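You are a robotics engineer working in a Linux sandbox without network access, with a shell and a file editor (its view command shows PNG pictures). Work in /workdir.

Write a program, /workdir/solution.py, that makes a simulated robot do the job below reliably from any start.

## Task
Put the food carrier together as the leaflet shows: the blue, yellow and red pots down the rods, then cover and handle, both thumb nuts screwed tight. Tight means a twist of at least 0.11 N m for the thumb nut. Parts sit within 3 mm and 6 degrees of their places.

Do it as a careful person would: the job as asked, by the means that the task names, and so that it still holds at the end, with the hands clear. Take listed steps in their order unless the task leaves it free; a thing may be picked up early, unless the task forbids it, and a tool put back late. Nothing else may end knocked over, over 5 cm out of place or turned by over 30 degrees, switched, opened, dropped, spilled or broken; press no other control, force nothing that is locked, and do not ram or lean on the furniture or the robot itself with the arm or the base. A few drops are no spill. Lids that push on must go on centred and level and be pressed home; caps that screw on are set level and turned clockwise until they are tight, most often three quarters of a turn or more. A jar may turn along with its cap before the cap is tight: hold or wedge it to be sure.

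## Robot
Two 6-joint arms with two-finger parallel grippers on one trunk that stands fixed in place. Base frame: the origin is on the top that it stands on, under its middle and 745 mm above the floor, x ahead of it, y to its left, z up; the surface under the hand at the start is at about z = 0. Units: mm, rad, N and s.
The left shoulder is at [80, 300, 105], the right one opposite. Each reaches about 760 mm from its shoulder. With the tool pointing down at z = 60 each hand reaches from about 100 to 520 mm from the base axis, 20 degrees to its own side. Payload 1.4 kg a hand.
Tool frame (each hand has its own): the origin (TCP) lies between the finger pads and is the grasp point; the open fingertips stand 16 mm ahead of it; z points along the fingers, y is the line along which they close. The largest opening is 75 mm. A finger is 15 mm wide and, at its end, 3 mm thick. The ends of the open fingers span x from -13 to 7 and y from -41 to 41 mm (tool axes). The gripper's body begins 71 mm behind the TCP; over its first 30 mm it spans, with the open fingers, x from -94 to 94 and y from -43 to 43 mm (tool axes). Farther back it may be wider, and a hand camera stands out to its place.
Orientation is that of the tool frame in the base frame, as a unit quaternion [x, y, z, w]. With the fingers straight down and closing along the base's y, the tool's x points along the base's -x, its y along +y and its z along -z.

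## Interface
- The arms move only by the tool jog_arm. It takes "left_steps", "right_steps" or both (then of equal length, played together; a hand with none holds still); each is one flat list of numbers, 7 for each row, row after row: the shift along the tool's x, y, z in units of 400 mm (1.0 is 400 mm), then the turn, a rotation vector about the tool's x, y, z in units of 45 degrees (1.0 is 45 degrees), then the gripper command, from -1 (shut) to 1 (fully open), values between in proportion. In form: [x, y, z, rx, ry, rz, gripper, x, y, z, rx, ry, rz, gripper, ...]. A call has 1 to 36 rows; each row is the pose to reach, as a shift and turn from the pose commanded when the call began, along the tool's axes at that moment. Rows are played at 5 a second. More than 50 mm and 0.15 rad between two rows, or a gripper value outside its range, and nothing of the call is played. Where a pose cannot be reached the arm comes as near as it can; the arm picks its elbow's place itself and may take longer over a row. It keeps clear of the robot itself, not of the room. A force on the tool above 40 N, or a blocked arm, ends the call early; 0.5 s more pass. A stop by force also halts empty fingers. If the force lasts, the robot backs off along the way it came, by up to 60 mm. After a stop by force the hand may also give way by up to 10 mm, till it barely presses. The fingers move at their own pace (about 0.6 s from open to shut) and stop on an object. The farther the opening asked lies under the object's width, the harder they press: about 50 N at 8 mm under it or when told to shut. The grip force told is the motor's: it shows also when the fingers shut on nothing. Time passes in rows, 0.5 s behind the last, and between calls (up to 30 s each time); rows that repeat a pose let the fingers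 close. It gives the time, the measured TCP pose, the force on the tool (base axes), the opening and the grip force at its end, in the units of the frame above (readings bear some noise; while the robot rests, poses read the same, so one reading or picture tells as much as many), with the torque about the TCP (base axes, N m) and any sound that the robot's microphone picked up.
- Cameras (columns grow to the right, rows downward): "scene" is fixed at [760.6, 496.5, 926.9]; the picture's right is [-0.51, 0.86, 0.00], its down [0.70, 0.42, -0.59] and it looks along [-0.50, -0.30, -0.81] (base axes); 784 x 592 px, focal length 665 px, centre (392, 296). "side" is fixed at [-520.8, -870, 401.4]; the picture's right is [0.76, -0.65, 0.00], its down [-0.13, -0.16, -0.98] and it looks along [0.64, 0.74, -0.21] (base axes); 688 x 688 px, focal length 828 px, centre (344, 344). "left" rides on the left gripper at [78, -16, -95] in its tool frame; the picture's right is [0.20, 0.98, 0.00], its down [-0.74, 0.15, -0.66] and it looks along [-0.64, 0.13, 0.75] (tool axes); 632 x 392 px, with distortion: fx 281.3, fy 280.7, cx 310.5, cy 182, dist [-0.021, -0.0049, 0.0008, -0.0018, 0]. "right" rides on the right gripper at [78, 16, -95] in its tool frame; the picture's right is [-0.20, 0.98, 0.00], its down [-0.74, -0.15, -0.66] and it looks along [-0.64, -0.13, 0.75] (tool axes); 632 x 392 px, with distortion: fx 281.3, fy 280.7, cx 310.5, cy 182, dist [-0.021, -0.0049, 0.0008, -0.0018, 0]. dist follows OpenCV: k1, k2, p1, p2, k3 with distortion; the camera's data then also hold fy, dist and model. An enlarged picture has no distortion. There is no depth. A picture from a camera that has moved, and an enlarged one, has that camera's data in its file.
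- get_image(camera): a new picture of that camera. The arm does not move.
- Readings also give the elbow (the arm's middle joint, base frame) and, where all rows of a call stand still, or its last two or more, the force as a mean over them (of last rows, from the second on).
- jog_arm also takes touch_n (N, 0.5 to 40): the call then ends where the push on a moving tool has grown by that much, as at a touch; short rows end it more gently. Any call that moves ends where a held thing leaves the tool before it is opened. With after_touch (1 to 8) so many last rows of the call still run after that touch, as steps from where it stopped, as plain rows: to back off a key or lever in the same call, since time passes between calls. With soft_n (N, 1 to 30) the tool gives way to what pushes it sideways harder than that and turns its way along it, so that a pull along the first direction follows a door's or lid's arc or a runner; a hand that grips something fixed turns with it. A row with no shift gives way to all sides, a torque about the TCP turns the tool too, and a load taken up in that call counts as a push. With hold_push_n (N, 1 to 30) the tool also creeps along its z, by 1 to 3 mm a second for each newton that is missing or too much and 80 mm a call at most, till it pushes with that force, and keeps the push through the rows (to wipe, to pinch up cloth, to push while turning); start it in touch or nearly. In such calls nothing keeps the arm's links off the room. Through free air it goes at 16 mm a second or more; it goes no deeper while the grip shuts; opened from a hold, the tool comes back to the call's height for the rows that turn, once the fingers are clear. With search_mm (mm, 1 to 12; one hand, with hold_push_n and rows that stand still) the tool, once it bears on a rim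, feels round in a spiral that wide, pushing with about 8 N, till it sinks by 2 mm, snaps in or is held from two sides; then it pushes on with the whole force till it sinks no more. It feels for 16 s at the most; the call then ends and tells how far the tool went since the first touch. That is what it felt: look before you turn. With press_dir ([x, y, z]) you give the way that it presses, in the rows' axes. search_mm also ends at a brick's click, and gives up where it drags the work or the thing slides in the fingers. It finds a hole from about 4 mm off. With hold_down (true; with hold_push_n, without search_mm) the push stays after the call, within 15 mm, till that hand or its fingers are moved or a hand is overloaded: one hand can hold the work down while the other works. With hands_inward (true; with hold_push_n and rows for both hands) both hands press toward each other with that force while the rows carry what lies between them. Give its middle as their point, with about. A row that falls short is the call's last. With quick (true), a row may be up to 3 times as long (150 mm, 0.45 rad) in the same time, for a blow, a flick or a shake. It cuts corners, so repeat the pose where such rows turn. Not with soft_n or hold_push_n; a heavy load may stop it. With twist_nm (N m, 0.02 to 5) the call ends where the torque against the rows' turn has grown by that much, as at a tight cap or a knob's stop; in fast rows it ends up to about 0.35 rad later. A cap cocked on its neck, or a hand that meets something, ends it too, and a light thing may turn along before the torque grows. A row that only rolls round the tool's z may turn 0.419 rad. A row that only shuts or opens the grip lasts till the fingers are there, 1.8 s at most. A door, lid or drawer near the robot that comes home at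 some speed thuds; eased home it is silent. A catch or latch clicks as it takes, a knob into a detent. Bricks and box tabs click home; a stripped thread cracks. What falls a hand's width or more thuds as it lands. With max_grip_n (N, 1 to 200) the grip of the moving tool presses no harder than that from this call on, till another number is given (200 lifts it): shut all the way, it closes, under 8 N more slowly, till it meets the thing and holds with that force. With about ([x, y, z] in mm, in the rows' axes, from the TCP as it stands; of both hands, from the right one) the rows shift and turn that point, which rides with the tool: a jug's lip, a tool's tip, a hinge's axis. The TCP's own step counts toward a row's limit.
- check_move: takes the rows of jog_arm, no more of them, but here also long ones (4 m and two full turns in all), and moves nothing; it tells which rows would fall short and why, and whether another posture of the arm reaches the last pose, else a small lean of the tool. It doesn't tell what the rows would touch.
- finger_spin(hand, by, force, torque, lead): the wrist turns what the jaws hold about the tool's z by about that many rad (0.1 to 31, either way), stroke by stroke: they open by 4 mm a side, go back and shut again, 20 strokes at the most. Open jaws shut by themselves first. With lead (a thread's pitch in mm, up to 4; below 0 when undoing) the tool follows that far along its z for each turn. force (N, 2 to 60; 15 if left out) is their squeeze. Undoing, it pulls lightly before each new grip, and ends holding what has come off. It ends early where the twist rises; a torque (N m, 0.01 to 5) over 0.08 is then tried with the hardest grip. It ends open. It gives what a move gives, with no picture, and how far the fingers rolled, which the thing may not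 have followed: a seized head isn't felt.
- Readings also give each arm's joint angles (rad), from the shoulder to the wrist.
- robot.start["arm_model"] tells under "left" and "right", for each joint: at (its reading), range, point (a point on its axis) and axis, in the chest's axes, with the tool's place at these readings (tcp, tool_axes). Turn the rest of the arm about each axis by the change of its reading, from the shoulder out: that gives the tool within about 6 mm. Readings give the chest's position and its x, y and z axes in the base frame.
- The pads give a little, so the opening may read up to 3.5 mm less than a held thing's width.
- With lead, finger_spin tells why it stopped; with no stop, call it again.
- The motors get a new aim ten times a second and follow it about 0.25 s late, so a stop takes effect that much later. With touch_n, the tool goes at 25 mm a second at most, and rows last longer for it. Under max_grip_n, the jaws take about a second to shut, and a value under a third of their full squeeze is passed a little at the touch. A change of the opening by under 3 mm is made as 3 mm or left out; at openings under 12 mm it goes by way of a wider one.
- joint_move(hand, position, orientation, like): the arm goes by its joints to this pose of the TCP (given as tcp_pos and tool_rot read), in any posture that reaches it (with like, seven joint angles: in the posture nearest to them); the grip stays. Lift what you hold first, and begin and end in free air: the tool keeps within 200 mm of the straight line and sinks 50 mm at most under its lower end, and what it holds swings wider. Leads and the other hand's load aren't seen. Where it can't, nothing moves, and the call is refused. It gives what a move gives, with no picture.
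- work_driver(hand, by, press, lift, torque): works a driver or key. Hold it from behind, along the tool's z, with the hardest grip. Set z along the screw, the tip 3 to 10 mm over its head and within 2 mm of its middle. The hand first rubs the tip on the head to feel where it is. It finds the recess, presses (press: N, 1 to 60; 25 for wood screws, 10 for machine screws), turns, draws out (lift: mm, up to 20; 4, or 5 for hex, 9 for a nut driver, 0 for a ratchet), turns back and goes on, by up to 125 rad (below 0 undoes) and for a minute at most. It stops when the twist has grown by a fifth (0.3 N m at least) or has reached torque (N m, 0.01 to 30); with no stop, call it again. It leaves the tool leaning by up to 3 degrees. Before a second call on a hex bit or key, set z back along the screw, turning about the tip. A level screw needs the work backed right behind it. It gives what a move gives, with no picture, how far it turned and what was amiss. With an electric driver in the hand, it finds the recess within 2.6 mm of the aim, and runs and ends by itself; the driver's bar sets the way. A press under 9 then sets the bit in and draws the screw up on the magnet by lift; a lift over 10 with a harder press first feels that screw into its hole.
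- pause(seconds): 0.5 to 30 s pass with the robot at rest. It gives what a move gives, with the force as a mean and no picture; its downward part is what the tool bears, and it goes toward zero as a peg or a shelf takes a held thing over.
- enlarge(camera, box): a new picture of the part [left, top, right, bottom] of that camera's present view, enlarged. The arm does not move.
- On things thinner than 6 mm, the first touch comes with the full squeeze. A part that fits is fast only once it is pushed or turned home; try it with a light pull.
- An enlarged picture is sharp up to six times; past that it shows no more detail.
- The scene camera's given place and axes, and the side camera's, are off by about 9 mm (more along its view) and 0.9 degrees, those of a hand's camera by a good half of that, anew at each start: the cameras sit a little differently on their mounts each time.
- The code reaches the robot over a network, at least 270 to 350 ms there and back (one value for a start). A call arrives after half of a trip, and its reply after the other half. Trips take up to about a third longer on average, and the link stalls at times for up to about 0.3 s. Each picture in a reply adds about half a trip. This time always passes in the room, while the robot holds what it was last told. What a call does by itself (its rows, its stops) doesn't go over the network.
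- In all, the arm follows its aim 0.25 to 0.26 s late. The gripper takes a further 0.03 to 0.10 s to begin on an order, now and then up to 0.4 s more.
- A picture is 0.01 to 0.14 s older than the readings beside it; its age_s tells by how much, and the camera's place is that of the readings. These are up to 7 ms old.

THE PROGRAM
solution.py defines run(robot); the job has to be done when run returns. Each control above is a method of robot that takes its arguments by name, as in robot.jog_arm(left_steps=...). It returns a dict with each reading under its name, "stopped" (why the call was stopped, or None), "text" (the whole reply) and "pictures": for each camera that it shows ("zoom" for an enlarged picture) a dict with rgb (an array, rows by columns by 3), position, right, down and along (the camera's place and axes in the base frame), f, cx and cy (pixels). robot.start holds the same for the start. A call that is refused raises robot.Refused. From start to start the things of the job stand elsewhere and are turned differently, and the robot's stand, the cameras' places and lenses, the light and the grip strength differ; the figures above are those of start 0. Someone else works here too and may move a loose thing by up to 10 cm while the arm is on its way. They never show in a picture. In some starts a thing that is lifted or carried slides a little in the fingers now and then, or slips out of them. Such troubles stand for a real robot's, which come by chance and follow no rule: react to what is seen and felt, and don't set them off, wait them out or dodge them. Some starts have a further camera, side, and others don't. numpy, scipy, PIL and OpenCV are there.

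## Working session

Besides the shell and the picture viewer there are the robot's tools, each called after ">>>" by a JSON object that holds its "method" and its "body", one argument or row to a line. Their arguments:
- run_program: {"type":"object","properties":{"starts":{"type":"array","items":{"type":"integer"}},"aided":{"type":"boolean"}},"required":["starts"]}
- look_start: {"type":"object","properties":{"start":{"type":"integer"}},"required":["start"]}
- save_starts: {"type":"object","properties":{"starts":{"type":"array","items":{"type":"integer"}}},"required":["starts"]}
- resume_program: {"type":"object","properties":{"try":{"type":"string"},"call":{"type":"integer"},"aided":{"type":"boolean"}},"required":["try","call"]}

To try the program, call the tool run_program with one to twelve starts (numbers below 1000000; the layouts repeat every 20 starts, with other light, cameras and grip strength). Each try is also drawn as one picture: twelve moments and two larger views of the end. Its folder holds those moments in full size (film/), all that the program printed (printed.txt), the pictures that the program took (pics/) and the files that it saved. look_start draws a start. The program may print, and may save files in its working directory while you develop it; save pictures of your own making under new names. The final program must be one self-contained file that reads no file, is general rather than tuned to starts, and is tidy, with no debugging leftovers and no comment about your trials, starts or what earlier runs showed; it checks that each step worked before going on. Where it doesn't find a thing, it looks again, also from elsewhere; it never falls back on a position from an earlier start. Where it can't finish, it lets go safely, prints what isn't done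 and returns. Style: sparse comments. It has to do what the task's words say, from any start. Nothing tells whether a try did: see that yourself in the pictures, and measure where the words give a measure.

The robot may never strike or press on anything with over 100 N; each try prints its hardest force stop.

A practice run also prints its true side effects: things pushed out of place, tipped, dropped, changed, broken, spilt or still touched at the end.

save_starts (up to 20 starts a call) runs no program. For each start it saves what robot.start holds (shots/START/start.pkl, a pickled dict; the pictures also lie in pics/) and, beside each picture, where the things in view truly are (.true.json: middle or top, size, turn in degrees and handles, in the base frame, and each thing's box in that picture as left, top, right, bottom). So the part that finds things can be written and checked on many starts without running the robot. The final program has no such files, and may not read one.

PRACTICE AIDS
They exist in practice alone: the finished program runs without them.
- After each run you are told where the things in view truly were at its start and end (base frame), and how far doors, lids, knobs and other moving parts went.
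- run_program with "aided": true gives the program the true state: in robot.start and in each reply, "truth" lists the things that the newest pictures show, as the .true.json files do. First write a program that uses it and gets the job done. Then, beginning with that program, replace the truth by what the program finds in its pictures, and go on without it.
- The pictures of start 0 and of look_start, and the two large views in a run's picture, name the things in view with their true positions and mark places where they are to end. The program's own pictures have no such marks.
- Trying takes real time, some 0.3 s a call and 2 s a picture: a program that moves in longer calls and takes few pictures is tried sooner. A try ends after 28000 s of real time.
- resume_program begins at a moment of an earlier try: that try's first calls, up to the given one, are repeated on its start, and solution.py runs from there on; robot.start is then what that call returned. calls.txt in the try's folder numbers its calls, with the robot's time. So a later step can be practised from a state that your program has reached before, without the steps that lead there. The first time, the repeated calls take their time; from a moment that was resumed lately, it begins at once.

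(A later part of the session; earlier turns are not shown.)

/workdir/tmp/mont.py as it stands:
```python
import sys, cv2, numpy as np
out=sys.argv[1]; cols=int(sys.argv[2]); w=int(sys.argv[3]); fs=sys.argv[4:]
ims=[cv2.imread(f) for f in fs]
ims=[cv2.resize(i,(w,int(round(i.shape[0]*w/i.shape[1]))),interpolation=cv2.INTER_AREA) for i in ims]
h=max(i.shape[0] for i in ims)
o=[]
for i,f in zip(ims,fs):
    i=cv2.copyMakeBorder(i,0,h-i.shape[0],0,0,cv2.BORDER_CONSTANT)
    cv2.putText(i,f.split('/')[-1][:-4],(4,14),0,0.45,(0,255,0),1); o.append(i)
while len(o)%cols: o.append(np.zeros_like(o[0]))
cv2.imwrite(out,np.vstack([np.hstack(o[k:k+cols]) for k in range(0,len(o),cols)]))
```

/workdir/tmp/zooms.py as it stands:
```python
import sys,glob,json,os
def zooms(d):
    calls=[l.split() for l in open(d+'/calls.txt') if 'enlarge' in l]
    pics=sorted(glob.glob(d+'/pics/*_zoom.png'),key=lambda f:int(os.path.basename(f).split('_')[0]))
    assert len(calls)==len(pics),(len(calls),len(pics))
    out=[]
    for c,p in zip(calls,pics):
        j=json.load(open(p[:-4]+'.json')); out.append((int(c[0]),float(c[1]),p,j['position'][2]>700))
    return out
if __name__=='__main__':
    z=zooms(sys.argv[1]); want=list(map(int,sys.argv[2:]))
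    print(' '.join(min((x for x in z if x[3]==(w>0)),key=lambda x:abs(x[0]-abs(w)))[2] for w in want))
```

View /workdir/tmp/a.png

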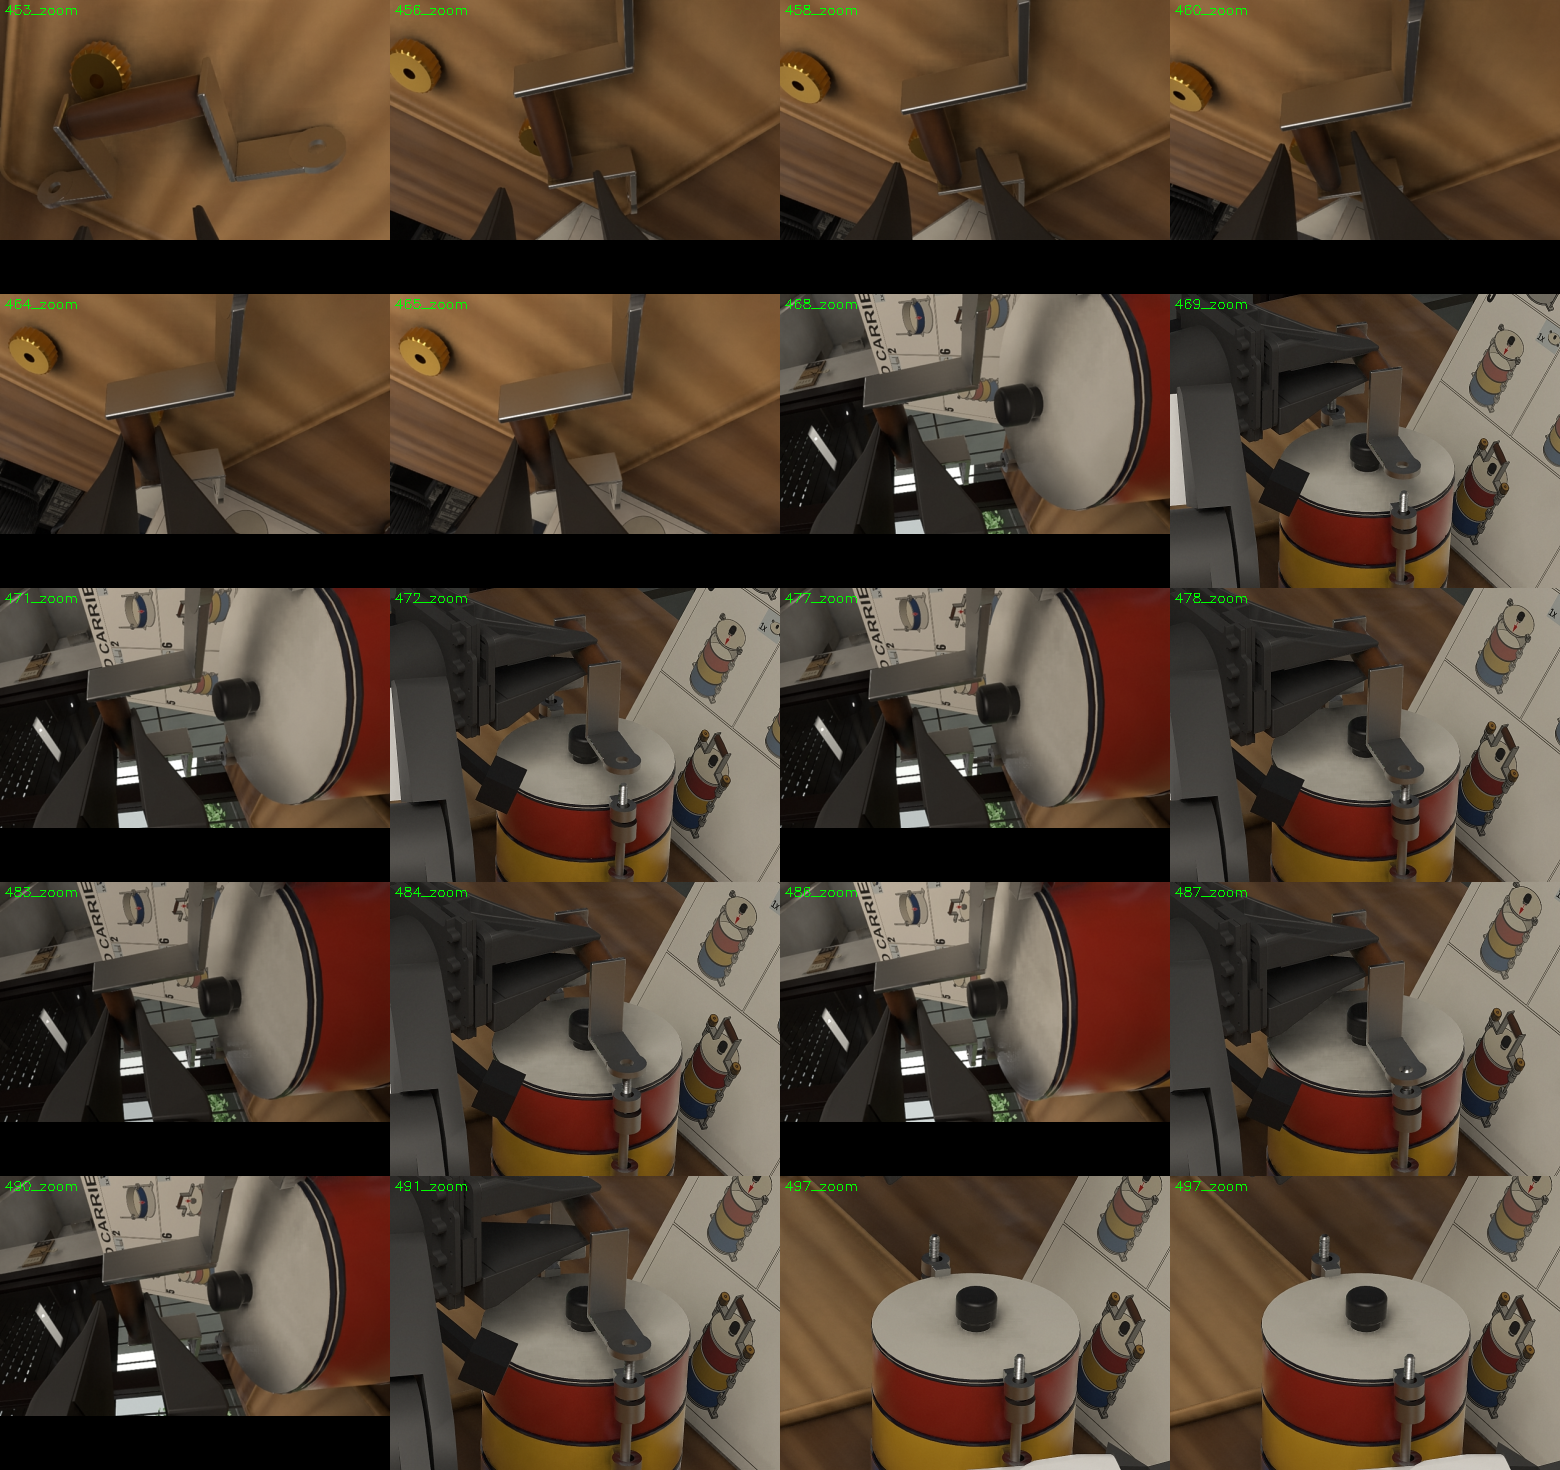

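```bash
cd /workdir && cat src/d_belief.py | sed -n '95,330p'; grep -n "TABLE" src/*.py
```

```text
        self.name, self.shape, self.weight, self.seat, self.end = name, shape, weight, seat, end
        self.blur = 0.8 / shape.size
        self.floor = 0.0 if shape is FRAME else TRAY_FLOOR
        self.known = self.fallen = False
        self.tint = math.nan
        # For a nut: the twists read while it ran free, and those read where it stopped.
        self.idle, self.stops = [], []


# -------------------------------------------------------------------- arms

AXES = (2, 1, 1, 1, 0, 2)
FRICTION = np.radians([0.22, 0.52, 0.5, 0.65, 0.55, 0.42])
BACKLASH = np.radians([0.15, 0.03, 0.01, 0.03, 0.08, 0.03])
STIFFNESS = np.array([80, 80, 80, 10, 10, 10]) * 1000.0
OFFSET = np.radians([0.25, 0.3, 0.4, 1.8, 1.3, 1.8])
WANDER = np.radians([0.06, 0.08, 0.06, 0.1, 0.1, 0.1])
FULL_OPENING = 75.0


class Trouble(Exception):
    """A step did not work out."""


class Arm:
    """An arm and, as a node, its tool. Postures are joint readings without the backlash."""

    blur = Node.blur

    def __init__(self, robot, belief, hand):
        self.robot, self.belief, self.hand = robot, belief, hand
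        self.seat = pose([60, 300 * SIDE[hand], 0])
        self.base = Node(belief, None, self.seat @ pose(R=ry(-0.015)), spread(6, 3, 0.004, 0.003))
        self.errors = np.r_[0, 0.01, np.zeros(10)]
        belief.enrol(self, np.diag(np.r_[OFFSET, WANDER] ** 2))
        self.command = self.pose_in(robot.start)
        self.reading = inverse(hand, self.command)
        self.side, self.sag, self.friction = np.zeros(6), np.zeros(6), FRICTION
        self.q = self.reading.copy()
        self.opening = self.grip = min(robot.start[hand + "_finger_gap"], FULL_OPENING)
        self.load = None
        self.lens = Lens(robot.start["pictures"][hand])
        self.mount = inv(self.command) @ self.lens.T
        slop = both(self.mount) @ spread(3.5, 7, 0.007, 0.007) @ both(self.mount).T
        self.camera = Node(belief, self, self.mount, slop)

    def pose_in(self, reply):
        return pose(reply[self.hand + "_tcp_pos"], Rotation.from_quat(reply[self.hand + "_tool_rot"]).as_matrix())

    def frames(self, q):
        lift = self.base.local @ inv(self.seat)
        return [lift @ T for T in links(self.hand, q + self.errors[:6] + self.errors[6:])]

    def tool(self, q):
        return self.frames(q)[-1]

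    def solve(self, T):
        q = inverse(self.hand, self.seat @ inv(self.base.local) @ T)
        return None if q is None else q - self.errors[:6] - self.errors[6:]

    def jacobian(self, q, point):
        frames = self.frames(q)
        axes = np.array([T[:3, k] for T, k in zip(frames, AXES)])
        return np.hstack([np.cross(axes, [point - T[:3, 3] for T in frames[:6]]), axes]).T

    @property
    def T(self):
        return self.tool(self.q)

    def locate(self):
        T, (B, J) = self.T, self.base.locate()
        J = carry(T[:3, 3] - B[:3, 3]) @ J
        J[:, self.slot] = np.tile(self.jacobian(self.q, T[:3, 3]), 2)
        return T, J

    def absorb(self, d):
        self.errors = self.errors + d

    def follow(self, reading):
        self.side = np.clip(self.side + (reading - self.reading) / BACKLASH, -1, 1)
        self.reading = reading
        q = reading - BACKLASH * self.side
        keep = math.exp(-norm(q - self.q) / 0.6)
        self.q = q
        P, wander = self.belief.P, slice(self.slot.start + 6, self.slot.stop)
        self.errors[6:] *= keep
        P[wander] *= keep
        P[:, wander] *= keep
        P[wander, wander] += np.diag(WANDER ** 2) * (1 - keep * keep)

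    def loosen(self):
        wander = slice(self.slot.start + 6, self.slot.stop)
        self.belief.P[wander, wander] += np.diag((2 * WANDER) ** 2)

    def slip(self):
        """How far the load may have slid between the pads."""
        M = carry(self.load.T[:3, 3] - self.T[:3, 3]) @ both(self.T)
        return M @ np.diag(np.square([3, 1.2, 3, 0.035, 0.08, 0.035])) @ M.T

    def hear(self, reply):
        self.follow(inverse(self.hand, self.pose_in(reply)))
        self.opening = reply[self.hand + "_finger_gap"]
        self.reply = reply

    def droop(self, q):
        """What has to be added to a command for the soft joints to rest at q."""
        if not self.load:
            return self.sag
        centre = at(self.tool(q) @ self.load.local, self.load.shape.balls[:, :3].mean(0))
        return self.sag + self.load.weight * self.jacobian(q, centre)[2] / STIFFNESS

    def lead(self, q):
        """How far each joint trails a moving command; the shoulder trails more the farther the arm reaches."""
        reach = norm((forward(self.hand, q) - self.seat)[:2, 3])
        return self.friction + [0, 2.2e-5 * (reach - 320), 0, 0, 0, 0]

    def send(self, commands, grip=None):
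        """Sets the grip if one is given, then plays a row for each posture, and more where they lie too far apart."""
        poses = [self.command]
        if grip is not None:
            self.grip = grip
            poses *= 3
        for q in commands:
            A, B = poses[-1], forward(self.hand, np.clip(q, JOINT_LOW, JOINT_HIGH))
            n = 1 + int(max(gap(A, B)[0] / 46, gap(A, B)[1] / 0.14))
            poses += [blend(A, B, (k + 1) / n) for k in range(n)]
        for k in range(1, len(poses), 36):
            rows = []
            for T in poses[k:k + 36]:
                step = inv(self.command) @ T
                rows += [*step[:3, 3] / 400, *rotvec(step[:3, :3]) / (math.pi / 4), 2 * self.grip / FULL_OPENING - 1]
            try:
                reply = self.robot.jog_arm(**{self.hand + "_steps": [float(x) for x in rows]})
            except self.robot.Refused as refusal:
                raise Trouble(f"a move was refused: {refusal}") from None
            self.command = T
            if reply["stopped"] or "out of reach" in reply["text"]:
                self.hear(reply)
                self.command = self.pose_in(reply) if reply["stopped"] else forward(self.hand, self.reading + self.droop(self.q))
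                raise Trouble(f"the {self.hand} arm was {reply['stopped'] or 'out of reach'}")
        return reply

    def play(self, path, free=True, grip=None):
        """Moves through postures, leading each joint by its friction; a free move also teaches sag and friction."""
        commands, last, sense, side = [], self.q, np.zeros(6), self.side
        for q in path:
            sense = np.clip(sense + (q - last) / 0.002, -1, 1)
            side = np.where(np.abs(sense) > 0.5, np.sign(sense), side)
            commands.append(q + self.droop(q) + self.lead(q) * sense + BACKLASH * side)
            last = q
        reply = self.send(commands + [commands[-1], commands[-1] - 0.7 * self.lead(last) * sense], grip)
        turned_back = np.ptp([self.q] + list(path), axis=0) > np.abs(last - self.q) + 0.01
        self.side = np.where(turned_back, side, self.side)
        self.reading = np.where(turned_back, inverse(self.hand, self.pose_in(reply)), self.reading)
        self.hear(reply)
        if free:
            short = np.clip(last - self.q, -0.02, 0.02) * (np.abs(sense) > 0.9)
            beyond = last - self.q - np.clip(last - self.q, -1.5 * self.lead(last), 1.5 * self.lead(last))
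            self.sag = np.clip(self.sag + 0.25 * short + 0.5 * beyond, -0.06, 0.06)
            self.friction = np.clip(self.friction + 0.12 * short * sense, 0.4 * FRICTION, 2.2 * FRICTION)

    def pace(self, corners, step):
        """Rows along a polyline of postures, at most step (mm) apart, easing in and out."""
        corners = np.array(corners)
        tools = [forward(self.hand, q) for q in corners]
        lengths = [max(gap(A, B)[0], 330 * gap(A, B)[1], 350 * np.abs(p - q).max(), 1e-6)
                   for A, B, p, q in zip(tools, tools[1:], corners, corners[1:])]
        marks = np.r_[0, np.cumsum(lengths)]
        n = math.ceil(marks[-1] / step) + (2 if marks[-1] > 6 else 1)
        speed = np.minimum(1, np.minimum(np.arange(1, n + 1) / 2, np.arange(n, 0, -1) / 3))
        along = marks[-1] * np.cumsum(speed) / speed.sum()
        return list(np.stack([np.interp(along, marks, column) for column in corners.T], 1))

    def sweep(self, A, B):
        """Postures along the straight line between two tool poses."""
        n = math.ceil(max(gap(A, B)[0] / 12, gap(A, B)[1] / 0.08, 1))
        postures = [self.solve(blend(A, B, (k + 1) / n)) for k in range(n)]
        if min(map(slack, postures)) < 0:
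            raise Trouble(f"the {self.hand} arm cannot reach")
        return postures

    def glide(self, T, step=20.0, free=True, grip=None):
        self.play(self.pace([self.q] + self.sweep(self.T, T), step), free, grip)

    def settle(self, T, within, tries=4):
        for _ in range(tries):
            shift, angle = gap(self.T, T)
            if shift + 60 * angle < within:
                break
            self.glide(T, 10.0)

        self.hear(self.send([], opening))

    def blocks(self, q, opening):
        frames = self.frames(q)
        return ([(frames[-1], planes) for planes in hand_solids(SIDE[self.hand], round(opening))]
                + [(frames[k], planes) for k, planes in LINK_SOLIDS])

    def balls(self, q, opening):
        """Balls (centre, radius) that fill the hand, and those that fill the links."""
        frames, hand = self.frames(q), hand_balls(SIDE[self.hand], round(opening))
        return placed(frames[-1], hand), np.array([(*at(frames[k], p), r) for k, p, r in LINK_BALLS])


def placed(T, balls):
    return np.c_[at(T, balls[:, :3]), balls[:, 3]]
src/c_parts.py:13:TABLE = np.array([360.0, 0.0]), (240, 750)
src/d_belief.py:94:        super().__init__(belief, None, pose([*TABLE[0], 0]), np.eye(6))
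src/f_find.py:106:    for spot, region in [(near, (near, (150, 150)))] * (len(wanted) == 1) + [((360, y), TABLE) for y in (-250, 100, 430)]:
src/f_find.py:129:    traces = [fit(view, TRAY, T, T, cov, 8.0) for T in candidates(view, TRAY, *TRAY.rests[0], np.r_[TABLE[0], 0], TABLE[1], 24)]
```

```bash
cd /workdir && rm -f tmp/a.png; python3 tmp/mont.py tmp/a.png 4 390 $(python3 tmp/zooms.py runs/042_start303 343 354 355 356 357 359 360 362 363 -365 -366 -368 -369 -370 -373 -374 -375 -376 449 451 452 454 455 -457)
```

```text
(no output)
```

View /workdir/tmp/a.png

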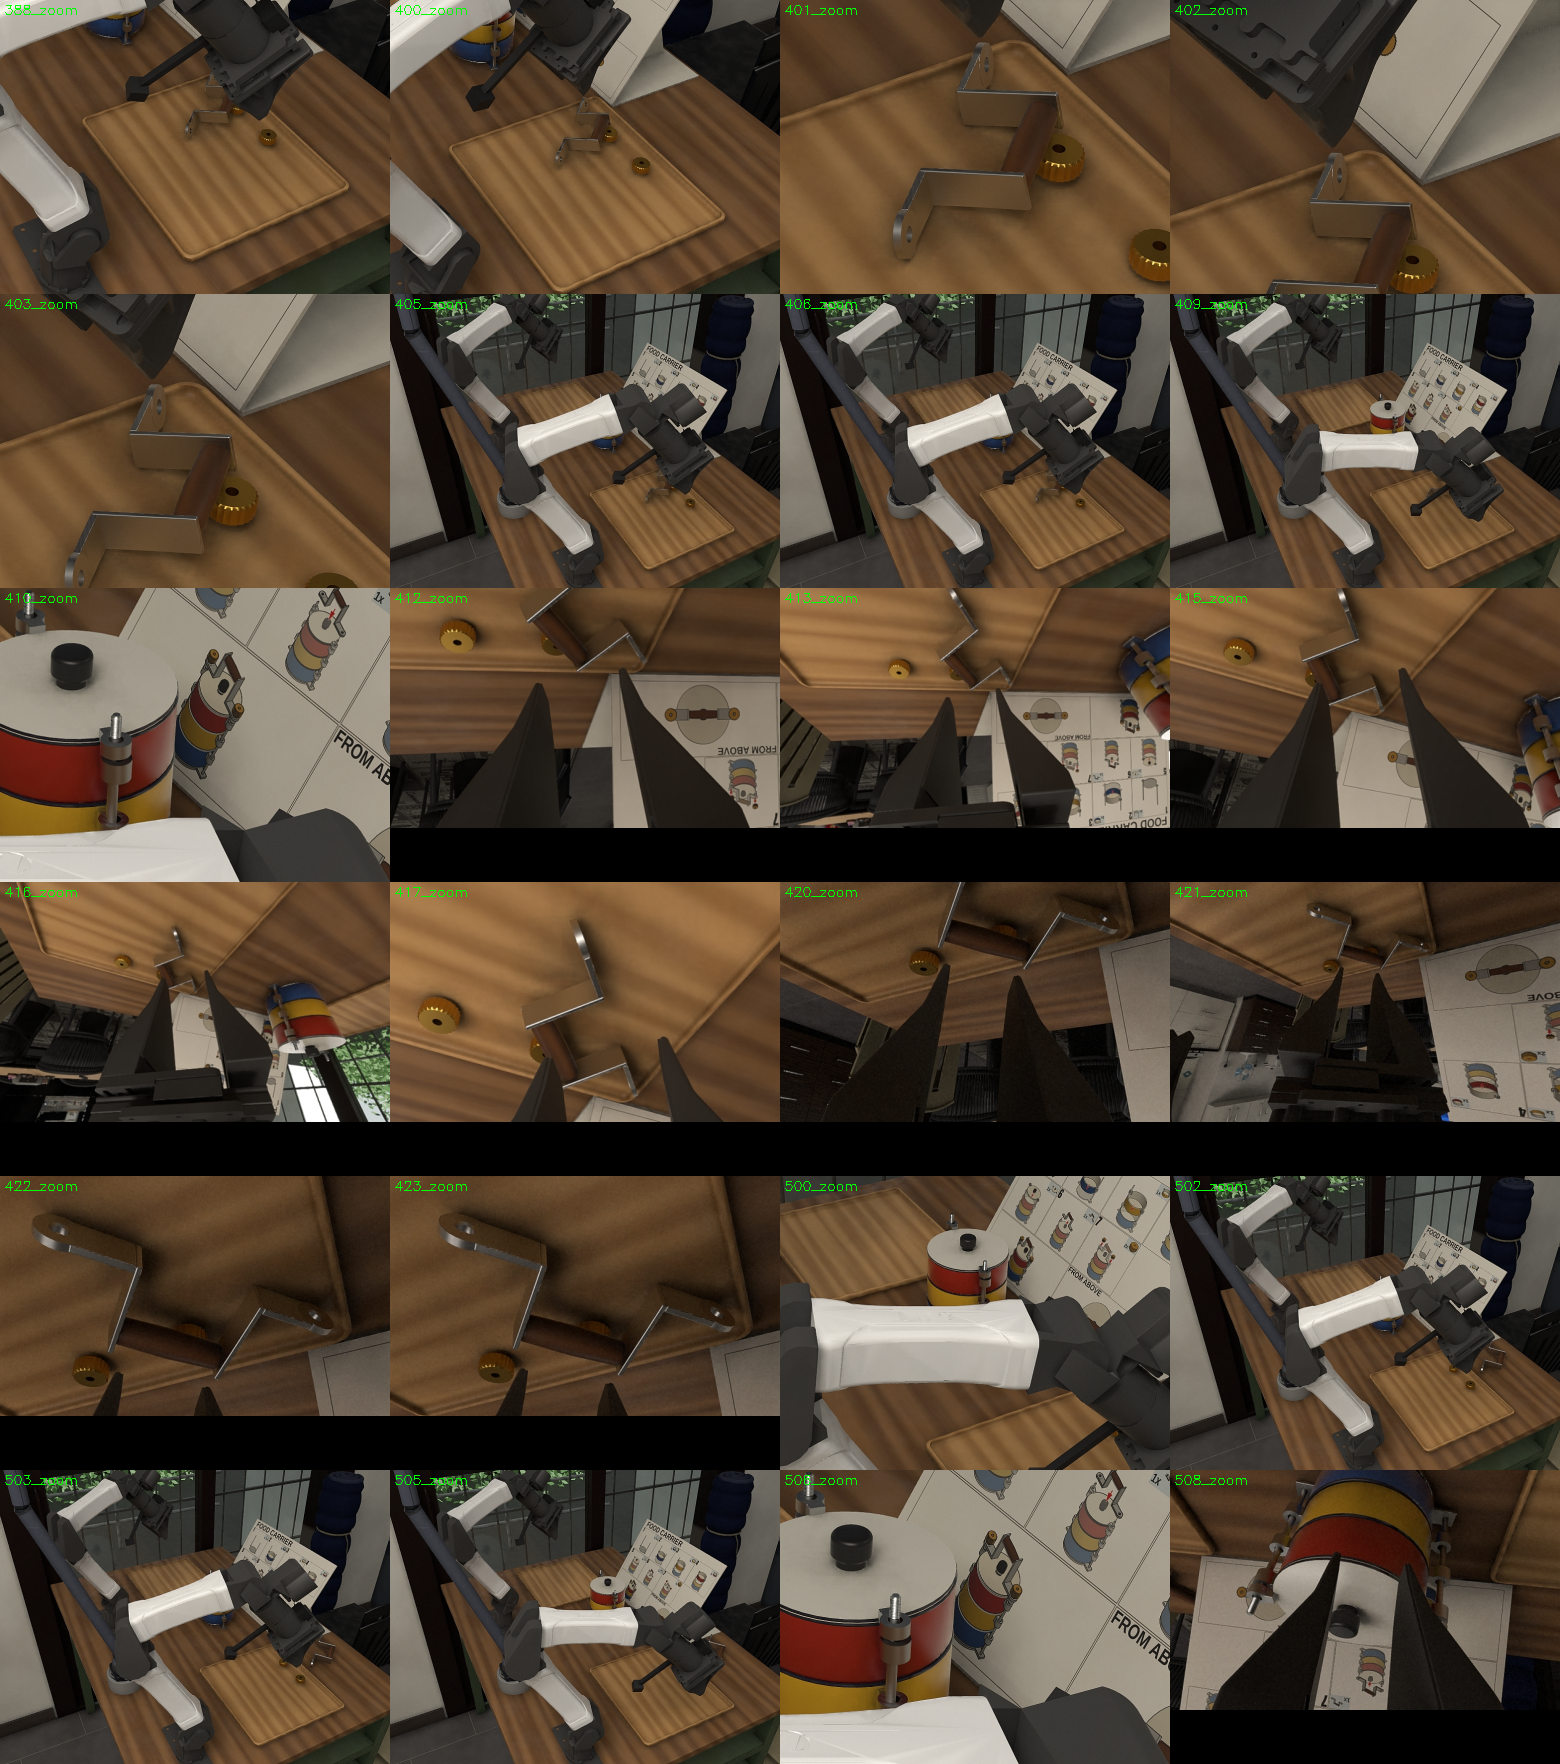

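```bash
cd /workdir && cat tmp/off.py; cat tmp/hooks.py | head -120; cat tmp/sab.py; sed -n 1,140p src/c_parts.py
```

```text
import glob
exec("".join(open(f).read() for f in sorted(glob.glob('/workdir/src/*.py')))); exec(open('/workdir/tmp/dev.py').read())
class Fake:
    Refused=ValueError
    def __init__(s,n): s.start=pickle.load(open(f'/workdir/shots/{n}/start.pkl','rb'))
def truths(n):
    out={}
    for cam in ('scene','side','left','right'):
        try: tr=json.load(open(f'/workdir/shots/{n}/pics/000_{cam}.true.json'))
        except FileNotFoundError: continue
        for t in (tr if isinstance(tr,list) else tr['things']): out[t['name'],tuple(t['centre'])]=t
    return list(out.values())
def fake_cell(n, stacked=5):
    cell=Cell(Fake(n)); tr=truths(n)
    def get(name,z,k=0):
        t=[t for t in tr if t['name']==name][k]; return pose([*t['centre'][:2],z],rz(math.radians(t['yaw'])))
    cell.frame.local=get('carrier frame',0); cell.frame.known=True
    for k,(p,nm) in enumerate(zip([*cell.pots,cell.cover,cell.handle],['blue enamel pot','yellow enamel pot','red enamel pot','enamel cover','carrying handle'])):
        if k<3: p.seat=6+40*k
        p.known=True
        if k<stacked: p.restart(cell.frame,pose([0,0,p.seat]),SEATED); cell.stack.append(p)
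        else: p.local=get(nm,5)
    for k,p in enumerate(cell.nuts): p.local=pose(get('thumb nut',5,k)[:3,3]); p.known=True
    cell.trays_seen=[inv(cell.scene.T)@get(nm,0)@pose(R=rz(math.pi/2)) for nm in ('cover tray','pot tray')]
    cell.far_edge=495
    return cell
def loadview(path):
    pic=json.load(open(path.replace('.png','.json'))); pic['rgb']=cv2.imread(path)[:,:,::-1].copy(); return View(pic)
def loadcp(path):
    SH=dict(POT=POT, COVER=COVER, HANDLE=HANDLE, FRAME=FRAME, NUT=NUT)
    class Up(pickle.Unpickler):
        def persistent_load(self, k): return None if k == "robot" else globals()[k[6:]] if k.startswith("class ") else SH[k]
    return Up(open(path, "rb")).load()[0]
np.set_printoptions(precision=2, suppress=True, linewidth=200)


# ======== dev hooks
import pickle, time, traceback, builtins
np.set_printoptions(precision=2, suppress=True, linewidth=200)
STATE = {}
def say(*a):
    with open("log.txt", "a") as f: builtins.print("%5.0f" % STATE.get("t", 0), "c%d" % STATE.get("calls", 0), *a, file=f)
def print(*a): say("PRINT", *a)
def desc(T): return "(%.1f %.1f %.1f yaw %.1f tilt %.1f)" % (*T[:3, 3], math.degrees(yaw_of(T)), math.degrees(tilt_of(T)))
def overlay(trace, tag):
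    v = trace.view; im = (255*(v.rgb/255.)**0.75).astype("uint8").copy()
    if len(trace.P):
        for p, m in zip(v.project(at(trace.T, trace.P))[0], trace.match):
            cv2.circle(im, tuple(int(x) for x in np.clip(p, -999, 2000)*16), 18, (0,255,0) if m > .5 else (255,0,255), -1, cv2.LINE_AA, 4)
    n = STATE["n"] = STATE.get("n", -1) + 1
    cv2.putText(im, f"{n} {tag}", (4, 16), 0, 0.55, (255, 255, 0), 1); cv2.imwrite(f"o{n:03d}.jpg", im[:, :, ::-1], [1, 80]); return n
def truth(part):
    if part.shape not in (POT, COVER, HANDLE, NUT, FRAME): return ""
    key = {POT: part.name.replace(" pot", " enamel pot"), COVER: "enamel cover", HANDLE: "carrying handle", NUT: "thumb nut", FRAME: "carrier frame"}[part.shape]
    mid = at(part.T, [0, 0, {POT: 21.5, COVER: 14.5, HANDLE: 27, NUT: 8, FRAME: 76.5}[part.shape]])
    c = [t for t in STATE.get("truth", []) if key in t["name"]]
    if not c: return ""
    t = min(c, key=lambda t: norm(mid - t["centre"])); return "TRUE %s yaw %s tilt %s err %s" % (t["centre"], t["yaw"], t.get("tilt"), (mid - t["centre"]).round(1))
def wrap_fn(owner, name, before=None, after=None):
    f = getattr(owner, name) if owner else globals()[name]
    def g(*a, **k):
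        b = before(*a, **k) if before else None; t = time.process_time()
        r = f(*a, **k); STATE["cpu"] = time.process_time() - t
        if after: after(r, b, *a, **k)
        return r
    setattr(owner, name, g) if owner else globals().__setitem__(name, g)
def _set(k, v): STATE[k] = v
wrap_fn(None, "lock", after=lambda r, b, *a: _set("last", r))
def _sight(r, b, self, view, arm, part, slop=None):
    t = STATE["last"]
    if r is None and t is not None and t.share > 0.25: say("  miss", part.name, arm.hand if arm else "scene", "#%d q %.2f s %.1f share %.2f all %.2f" % (overlay(t, "MISS " + part.name), t.quality(), t.surprise, t.share, t.matched()))
wrap_fn(Cell, "sight", lambda *a: _set("last", None), _sight)
def _update(r, before, self, node, camera, trace):
    name = getattr(node, "name", "fingers"); who = camera.parent.hand if camera.parent else "scene"
    say("  see", name, who, "#%d q %.2f s %.1f sh %.2f%s" % (overlay(trace, name + " " + who), trace.quality(), trace.surprise, trace.share, " lug %.2f/%.0f" % (trace.matched(trace.lug), trace.weight[trace.lug].sum()) if trace.shape.lugs < 99 else ""), "d", drift(trace.T, before)[:3].round(1), "%.1f" % math.degrees(gap(trace.T, before)[1]), desc(node.T))
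wrap_fn(Belief, "update", lambda self, node, *a: node.T, _update)
wrap_fn(Node, "loosen", lambda self, cov: say("  LOOSEN", getattr(self, "name", "")) if cov[0, 0] > 8 else None)
def _hear(r, b, self, reply):
    if reply["stopped"] or "reach" in reply["text"]: say("!!", reply["stopped"] or [l for l in reply["text"].split("\n") if "reach" in l], "| gap", self.opening, "F", reply[self.hand + "_wrist_force"], desc(self.T), "load", self.load and desc(self.load.T))
wrap_fn(Arm, "hear", after=_hear)
def _matches(r, b, cell, view, camera, part, middle, extent, count, *g):
    say("  matches", part.name, np.round(middle), extent, [("%.2f" % t.quality(), rest_of(t.shape, t.T), tuple(int(x) for x in t.T[:2, 3])) for t in r[:5]], "%.1fs" % STATE["cpu"])
wrap_fn(None, "matches", after=_matches)
wrap_fn(None, "survey", lambda cell, wanted: say("SURVEY", [p.name for p in wanted]), lambda r, b, cell, wanted: [say("found", p.name, desc(p.T), "%.2f" % p.tint, truth(p)) for p in wanted])
wrap_fn(None, "find_trays", after=lambda r, b, cell: say("TRAYS", [desc(T) for T in cell.trays], [(t["centre"], t["yaw"]) for t in STATE.get("truth", []) if t["name"] in ("cover tray", "pot tray")], [(p.name, "%.2f" % p.tint, truth(p)[-22:]) for p in cell.pots]))
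wrap_fn(None, "find_carrier", lambda cell: say("FIND CARRIER"), lambda r, b, cell: say("carrier", desc(cell.frame.T), truth(cell.frame)))
wrap_fn(None, "misfit", after=lambda r, b, *a: r[0] < 20 and say("misfit %.2f" % r[0], r[1]))
def _step(r, b, self, T, arms, goals):
    say("STEP", self.part.name, desc(T), list(goals), *((r[0], r[1].hand, "pitch %.0f" % math.degrees(math.atan2(-r[3][2, 0], -r[3][2, 2]))) if r else ("none",)), "%.1fs" % STATE["cpu"])
wrap_fn(Planner, "step", after=_step)
wrap_fn(None, "take", lambda cell, arm, part, *a, **k: say("TAKE", part.name, arm.hand, desc(part.T), truth(part)), lambda r, b, cell, arm, part, spin, G, **k: say("held", arm.opening, drift(inv(part.local), G)[:3].round(1), np.degrees(drift(inv(part.local), G)[3:]).round(1)))
wrap_fn(None, "release", lambda arm, parent, rise: say("RELEASE", arm.load.name, desc(inv(parent.T) @ arm.load.T if parent else arm.load.T)))
wrap_fn(None, "post_watcher", after=lambda r, b, *a: say("watcher", r and desc(r.camera.T)))
wrap_fn(None, "settled", after=lambda r, b, cell, eyes, part: say("SETTLED", part.name, r, "frame", desc(cell.frame.T), truth(part)))
wrap_fn(None, "mount", after=lambda r, b, cell, part: checkpoint(cell, part.name.split()[0]))
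wrap_fn(Screwer, "__init__", after=lambda r, b, self, *a: say("SCREWER", self.nut.name, self.arm.hand, round(math.degrees(self.pitch)), np.degrees(self.swing[[0, -1]]).round()))
wrap_fn(Screwer, "sight", after=lambda r, b, self, eyes, angle=0: say("along %.1f of %.1f" % (math.degrees(r), math.degrees(angle)), "yaw %.1f" % math.degrees(yaw_of(self.cell.frame.T)), "true", [t["yaw"] for t in STATE.get("truth", []) if "frame" in t["name"] or "carrying" in t["name"]], "%.1fs" % STATE["cpu"]))
def _turn(r, b, self, angle, step):
    say("turn", self.arm.hand, "%.0f of %.0f" % (math.degrees(r), math.degrees(angle)), "twist %.3f" % self.twist(), "height %.2f" % self.height(), "F", np.array(self.arm.reply[self.arm.hand + "_wrist_force"]), self.arm.opening, "frame %.1f %.1f %.1f" % (*self.cell.frame.T[:2, 3], math.degrees(yaw_of(self.cell.frame.T))))
wrap_fn(Screwer, "turn", after=_turn)
wrap_fn(Screwer, "tighten", after=lambda r, b, self, t: say("TIGHT", self.nut.name, "went %.2f" % r, "twist %.3f" % self.twist(), "frame", desc(self.cell.frame.T)))

class Counting:
    def __init__(self, robot): self._r = robot; self.start = robot.start; self.Refused = robot.Refused; STATE.setdefault("calls", 0)
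    def __getattr__(self, name):
        f = getattr(self._r, name)
        def call(**k):
            STATE["calls"] += 1; r = f(**k); STATE["t"] = r.get("time_s", STATE.get("t", 0))
            if r.get("truth"):
                new = {t["name"] for t in r["truth"]}; STATE["truth"] = r["truth"] + [t for t in STATE.get("truth", []) if t["name"] not in new]
            extra = [l for l in r.get("text", "").split("\n") if "sound" in l or "heard" in l]
            if extra: say("SOUND", extra)
            return r
        return call
SHAPES = dict(POT=POT, COVER=COVER, HANDLE=HANDLE, FRAME=FRAME, NUT=NUT)
class Pk(pickle.Pickler):
    def persistent_id(self, o):
        if isinstance(o, Counting): return "robot"
        if isinstance(o, Shape): return next((k for k, v in SHAPES.items() if v is o), None)
        if isinstance(o, type) and o.__name__ in ("Cell", "Arm", "Belief", "Node", "Part", "Lens", "Screwer"): return "class " + o.__name__
def checkpoint(cell, tag):
    for a in cell.arms.values():
        if hasattr(a, "reply"): a.reply = {x: y for x, y in a.reply.items() if x != "pictures"}
    with open(f"cp_{tag}.pkl", "wb") as f: Pk(f).dump((cell, STATE["calls"]))
    say("CHECKPOINT", tag)
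def restore(robot, path):
    class Up(pickle.Unpickler):
        def persistent_load(self, k): return robot if k == "robot" else globals()[k[6:]] if k.startswith("class ") else SHAPES[k]
    cell, STATE["calls"] = Up(open(path, "rb")).load()
    r = robot.start
    for a in cell.arms.values():
        g = gap(a.pose_in(r), forward(a.hand, a.reading)); say("restore", a.hand, g)
        if g[0] > 6 or g[1] > 0.04: a.hear(r); a.command = a.pose_in(r)
    return cell
wrap_fn(None, "recover", lambda cell: say("TROUBLE at", " < ".join(f.name for f in traceback.extract_tb(__import__("sys").exc_info()[2])[::-1] if f.name != "g")), lambda r, b, cell: checkpoint(cell, "rec%d" % STATE["calls"]))
_run = run
def run(robot):
    try: _run(Counting(robot))
    except Exception: say("CRASH", traceback.format_exc())


# ======== test: first handle mount goes on one rod only, swung aside; some starts also put a part down askew
_on_rods, _misfit, _settled, _thread, _all_ways, _ways = on_rods, misfit, settled, thread, Planner.all_ways, Planner.ways
def on_rods(cell, part, z, spin):
    T = _on_rods(cell, part, z, spin)
    return turned(T, STATE["swing"] * UP, at(cell.frame.T, [PITCH, 0, 0])) if part is cell.handle and STATE.get("swing") and not STATE.get("planning") else T
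def all_ways(self, goal):
    STATE["planning"] = True
    try: return _all_ways(self, goal)
    finally: STATE["planning"] = False
def ways(self, arm, G, goal):
    return [] if STATE.get("askew") == 1 and 0 in self.leans else _ways(self, arm, G, goal)
Planner.all_ways, Planner.ways = all_ways, ways
def misfit(cell, part):
    if part is cell.handle and STATE.get("swing"):
        x, y, z = at(inv(cell.frame.T) @ part.T, [[PITCH, 0, 0], [-PITCH, 0, 0]]).T
        k = np.argmax(x); return math.hypot(x[k] - PITCH, y[k]), z[k:k + 1] - ROD_TOP
    return _misfit(cell, part)
def thread(cell, arm, part):
    key = int(abs(cell.robot.start["left_tcp_pos"][0] * 10 + cell.robot.start["right_tcp_pos"][1] * 10))
    if False:
        STATE["askew"] = 1; say("SABOTAGE askew", part.name)
        try: return _thread(cell, arm, part)
        finally: STATE["askew"] = 2
    if part is cell.handle and not STATE.get("done"):
        STATE["swing"] = math.radians([9, -9, 16, -16, 24, -24, 13, -13][key % 8]) * (-1) ** STATE.get("fails", 0)
        say("SABOTAGE swing %.0f" % math.degrees(STATE["swing"]))
    try:
        return _thread(cell, arm, part)
    except Trouble:
        if STATE.get("swing"):
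            STATE["fails"] = STATE.get("fails", 0) + 1
            STATE["done"] = STATE["fails"] > 1
        STATE["swing"] = 0
        raise
def settled(cell, eyes, part):
    if part is cell.handle and STATE.get("swing"):
        STATE["swing"], STATE["done"] = 0, True
        spin = round(yaw_of(inv(cell.frame.T) @ part.T) / math.pi) * math.pi
        part.restart(cell.frame, pose([0, 0, part.seat], rz(spin)), SEATED); part.known = True
        say("SABOTAGED", truth(part))
        return True
    return _settled(cell, eyes, part)
wrap_fn(None, "stayed", after=lambda r, b, cell, part: (say("STAYED", r, desc(inv(cell.frame.T) @ part.T), desc(part.T), truth(part), "%.1fs" % STATE["cpu"]), checkpoint(cell, "stayed%d" % STATE["calls"])))
wrap_fn(None, "unmount", lambda cell, nut: say("UNMOUNT", nut.name, nut.known, desc(nut.T)))
def screw_down(cell):
    for nut in cell.nuts: nut.stops.append(0.0)
_call = Counting.__getattr__
def limited(self, name):
    if STATE["calls"] > 720: raise RuntimeError("test too long")
    return _call(self, name)
Counting.__getattr__ = limited

def _wipe(cell):
    key = int(abs(cell.robot.start["left_tcp_pos"][1] * 10 + cell.robot.start["right_tcp_pos"][0] * 10))
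    say("TINTS before", [("%.2f" % p.tint, truth(p)[:28]) for p in cell.pots])
    if abs(cell.lens.T[2, 3] - 1388) > 30:
        for p in cell.pots[:(3, 1, 3)[key % 3]]: p.tint = math.nan
def _named(r, b, cell):
    say("TINTS after", [(p.name, "%.2f" % p.tint, norm(p.T[:2, 3] - [t for t in STATE["truth"] if t["name"] == p.name.replace(" pot", " enamel pot")][0]["centre"][:2]) // 1) for p in cell.pots if any(t["name"] == p.name.replace(" pot", " enamel pot") for t in STATE["truth"])])
wrap_fn(None, "name_pots", _wipe, _named)


# ------------------------------------------------------------ part models
# Each in its own frame: z up from its underside, x along the line of the two rods.

PITCH = 72.0
ROD_TOP = 153.0
THREAD_LEAD = 1.0
TRAY_FLOOR = 5.0
TRAY_RIM = 12.0
TRAY_HALF = np.array([145.0, 155.0])
# The middle and the half extents of the region in which things are looked for.
TABLE = np.array([360.0, 0.0]), (240, 750)


def add_lugs(s, z0, z1):
    s.lugs = 62.0
    for k, facing in ((1, 0.0), (-1, math.pi)):
        x = k * PITCH
        s.ring(x, z1, 8.5, 18, 1.0, GREY, facing=facing, span=2.3)
        s.ring(x, z1, 3.9, 12)
        s.ring(x, z0, 8.5, 14, 0.4, facing=facing, span=2.3)
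        s.line((x, 0, z0), (x, 0, z1), 4, 0.5, tube=8.5)
        s.solid(drum(x, 8.5, z0, z1))


def round_posts(radius, top, lug_top):
    return [(0, 0, top, radius)] + [(k * PITCH, 0, lug_top, 8.5) for k in (1, -1)]


def round_balls(z, r, lug_z):
    return ([(x, y, z, r) for x, y, _ in drum(0, 61 - r, 0, 0, 10)[::2] + [(0, 0, 0)]]
            + [(k * PITCH, 0, lug_z, 10) for k in (1, -1)])


def pot_shape():
    s = Shape(round_posts(61, 43, 39.3), round_balls(21, 25, 33))
    s.ring(0, 42.0, 59.27, 90, 0.8, DARK, tube=0.98)
    s.line((0, 0, 6), (0, 0, 38), 10, 0.6, tube=59.95)
    s.ring(0, 4.6, 59.95, 70, 0.4)
    add_lugs(s, 27.3, 39.3)
    s.solid(drum(0, 60, 4.2, 40.6, 24))
    return s


def cover_shape():
    s = Shape(round_posts(61, 9, 14.1) + [(0, 0, 29, 12)], round_balls(10, 16, 10))
    s.ring(0, 9.0, 60.25, 100, 1.0, LIGHT)
    add_lugs(s, 6.1, 14.1)
    s.line((0, 0, 17), (0, 0, 26), 4, 1.0, DARK, tube=11.7)
    s.ring(0, 26.3, 9.1, 24, 1.0, DARK, tube=2.6, only=FAR)
    s.ring(0, 16.0, 11.7, 20, 0.3, DARK)
    s.ring(0, 9.0, 8.6, 16, 0.5, DARK)
    s.solid(drum(0, 60, 4, 9, 24))
    s.solid(drum(0, 11.5, 16, 26.3, 16) + drum(0, 9, 28, 29, 16))
    s.solid(drum(0, 8.6, 8, 18))
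    for k in (1, -1):
        s.solid(brick((k * 56, k * 64), (-5, 5), (6, 13)), 0.5)
    return s


def handle_shape():
    posts = [(k * 33.5, y, 54, 2.5) for k in (1, -1) for y in (-9, -4.5, 0, 4.5, 9)]
    posts += [(x, 0, 54, 8.5) for x in (-24, -12, 0, 12, 24)] + [(x, 0, 4, 11.8) for x in (-72, -60, -46, 46, 60, 72)]
    s = Shape(posts, [(x, 0, 6, 13) for x in (-72, -54, -36, 36, 54, 72)] + [(x, 0, 40, 18) for x in (-25, 0, 25)])
    for k, facing in ((1, 0.0), (-1, math.pi)):
        x, outer, inner = k * PITCH, k * 34.7, k * 32.2
        s.ring(x, 4, 11.8, 16, 1.0, GREY, facing=facing, span=math.pi / 2)
        s.ring(x, 0, 11.8, 16, 0.3, facing=facing, span=math.pi / 2)
        s.ring(x, 4, 3.85, 12)
        for j in (1, -1):
            s.line((outer, j * 11, 4), (x, j * 11, 4), 10, 1.0, GREY, inward=(0, -j, 0))
            for side in (outer, inner):
                s.line((side, j * 11, 4), (side, j * 11, 54), 12, 0.5)
        for side in (outer, inner):
            s.line((side, -11, 54), (side, 11, 54), 8, 0.7)
        s.solid(brick((inner, outer), (-11, 11), (0, 54)))
        s.solid(brick((inner,), (-11, 11), (0, 4)) + drum(x, 11.3, 0, 4))
    s.line((-30, 0, 45.2), (30, 0, 45.2), 18, 1.0, tube=8.2)
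    s.solid([(z, y, 45.2 + x) for x, y, z in drum(0, 8.2, -33, 33)])
    s.rests.append((pose([0, 27, 11.4], rx(math.pi / 2)), degrees(0, 360, 5)))
    return s


def frame_shape():
    s = Shape(round_posts(58, 6, 6) + [(k * PITCH, 0, ROD_TOP, 3) for k in (1, -1)])
    for facing in (math.pi / 2, -math.pi / 2):
        s.ring(0, 6, 57.95, 45, 1.0, GREY, facing=facing, span=1.4)
        s.ring(0, 0, 57.95, 45, 0.25, facing=facing, span=1.4)
    for k in (1, -1):
        x = k * PITCH
        for j in (1, -1):
            s.line((k * 58, j * 9, 5.5), (k * 81, j * 9, 5.5), 7, 1.0, GREY, inward=(0, -j, 0))
        s.line((k * 81, -9, 5.5), (k * 81, 9, 5.5), 6, 1.0, GREY, inward=(-k, 0, 0))
        s.line((x, 0, 8), (x, 0, 138), 34, 0.6, tube=2.92)
        s.line((x, 0, 138), (x, 0, 151), 7, 1.5, tube=2.84)
        s.ring(x, ROD_TOP, 2.0, 10, 1.2)
        s.solid(drum(x, 2.6, 4, 151, 8) + drum(x, 1.7, 152, 152.7, 8), -0.2)
    s.solid(drum(0, 58, 0, 6, 24))
    s.solid(brick((-81, 81), (-9, 9), (0, 5.5)))
    return s


def nut_shape():
    s = Shape([(0, 0, 16, 13)], [(0, 0, 9, 14)], 0.3)
    s.ring(0, 16, 3.2, 12, 2.5, DARK)
    for z, inward in ((16, -1), (5, 1)):
        s.ring(0, z + inward, 12.0, 30, tube=1.0)
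        s.ring(0, z, 12.2, 24, only=NEAR)
    s.line((0, 0, 6), (0, 0, 15), 6, tube=13.1)
    for z in (0, 5):
        s.ring(0, z, 7.5, 20, 2.5, only=NEAR)
    s.ring(0, 0, 4.1, 12)
    s.line((0, 0, 0.5), (0, 0, 4.5), 3, tube=7.5)
    s.solid(drum(0, 13.1, 6, 15, 24) + drum(0, 12.2, 5, 16, 24), -0.2)
    s.solid(drum(0, 7.5, 0, 6, 16), -0.25)
    s.rests = [(np.eye(4), [0.0]), (pose([-10.5, 0, 13], ry(math.pi / 2)), degrees(0, 360, 10)),
               (pose([0, 0, 16], ry(math.pi)), [0.0])]
    return s


def tray_shape():
    s = Shape()
    for k, (out, along) in enumerate([TRAY_HALF, TRAY_HALF[::-1]] * 2):
        R = rz(k * math.pi / 2)
        s.line(R @ [out, 20 - along, 7], R @ [out, along - 20, 7], 40, 1.0, LIGHT, inward=-R[:, 0])
    s.rests = [(np.eye(4), degrees(0, 180, 2))]
    return s


POT, COVER, HANDLE, FRAME = pot_shape(), cover_shape(), handle_shape(), frame_shape()
NUT, TRAY = nut_shape(), tray_shape()


def joined(parts):
    """The frame and the parts that sit on it as one shape."""
    s = Shape(FRAME.posts, rough=0.5)
    for part in parts:
        s.rows = np.vstack([s.rows, part.shape.rows + part.seat * np.eye(13)[2]])
        s.solids += [planes - np.outer(planes[:, 2], [0, 0, 0, part.seat]) for planes in part.shape.solids]
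```

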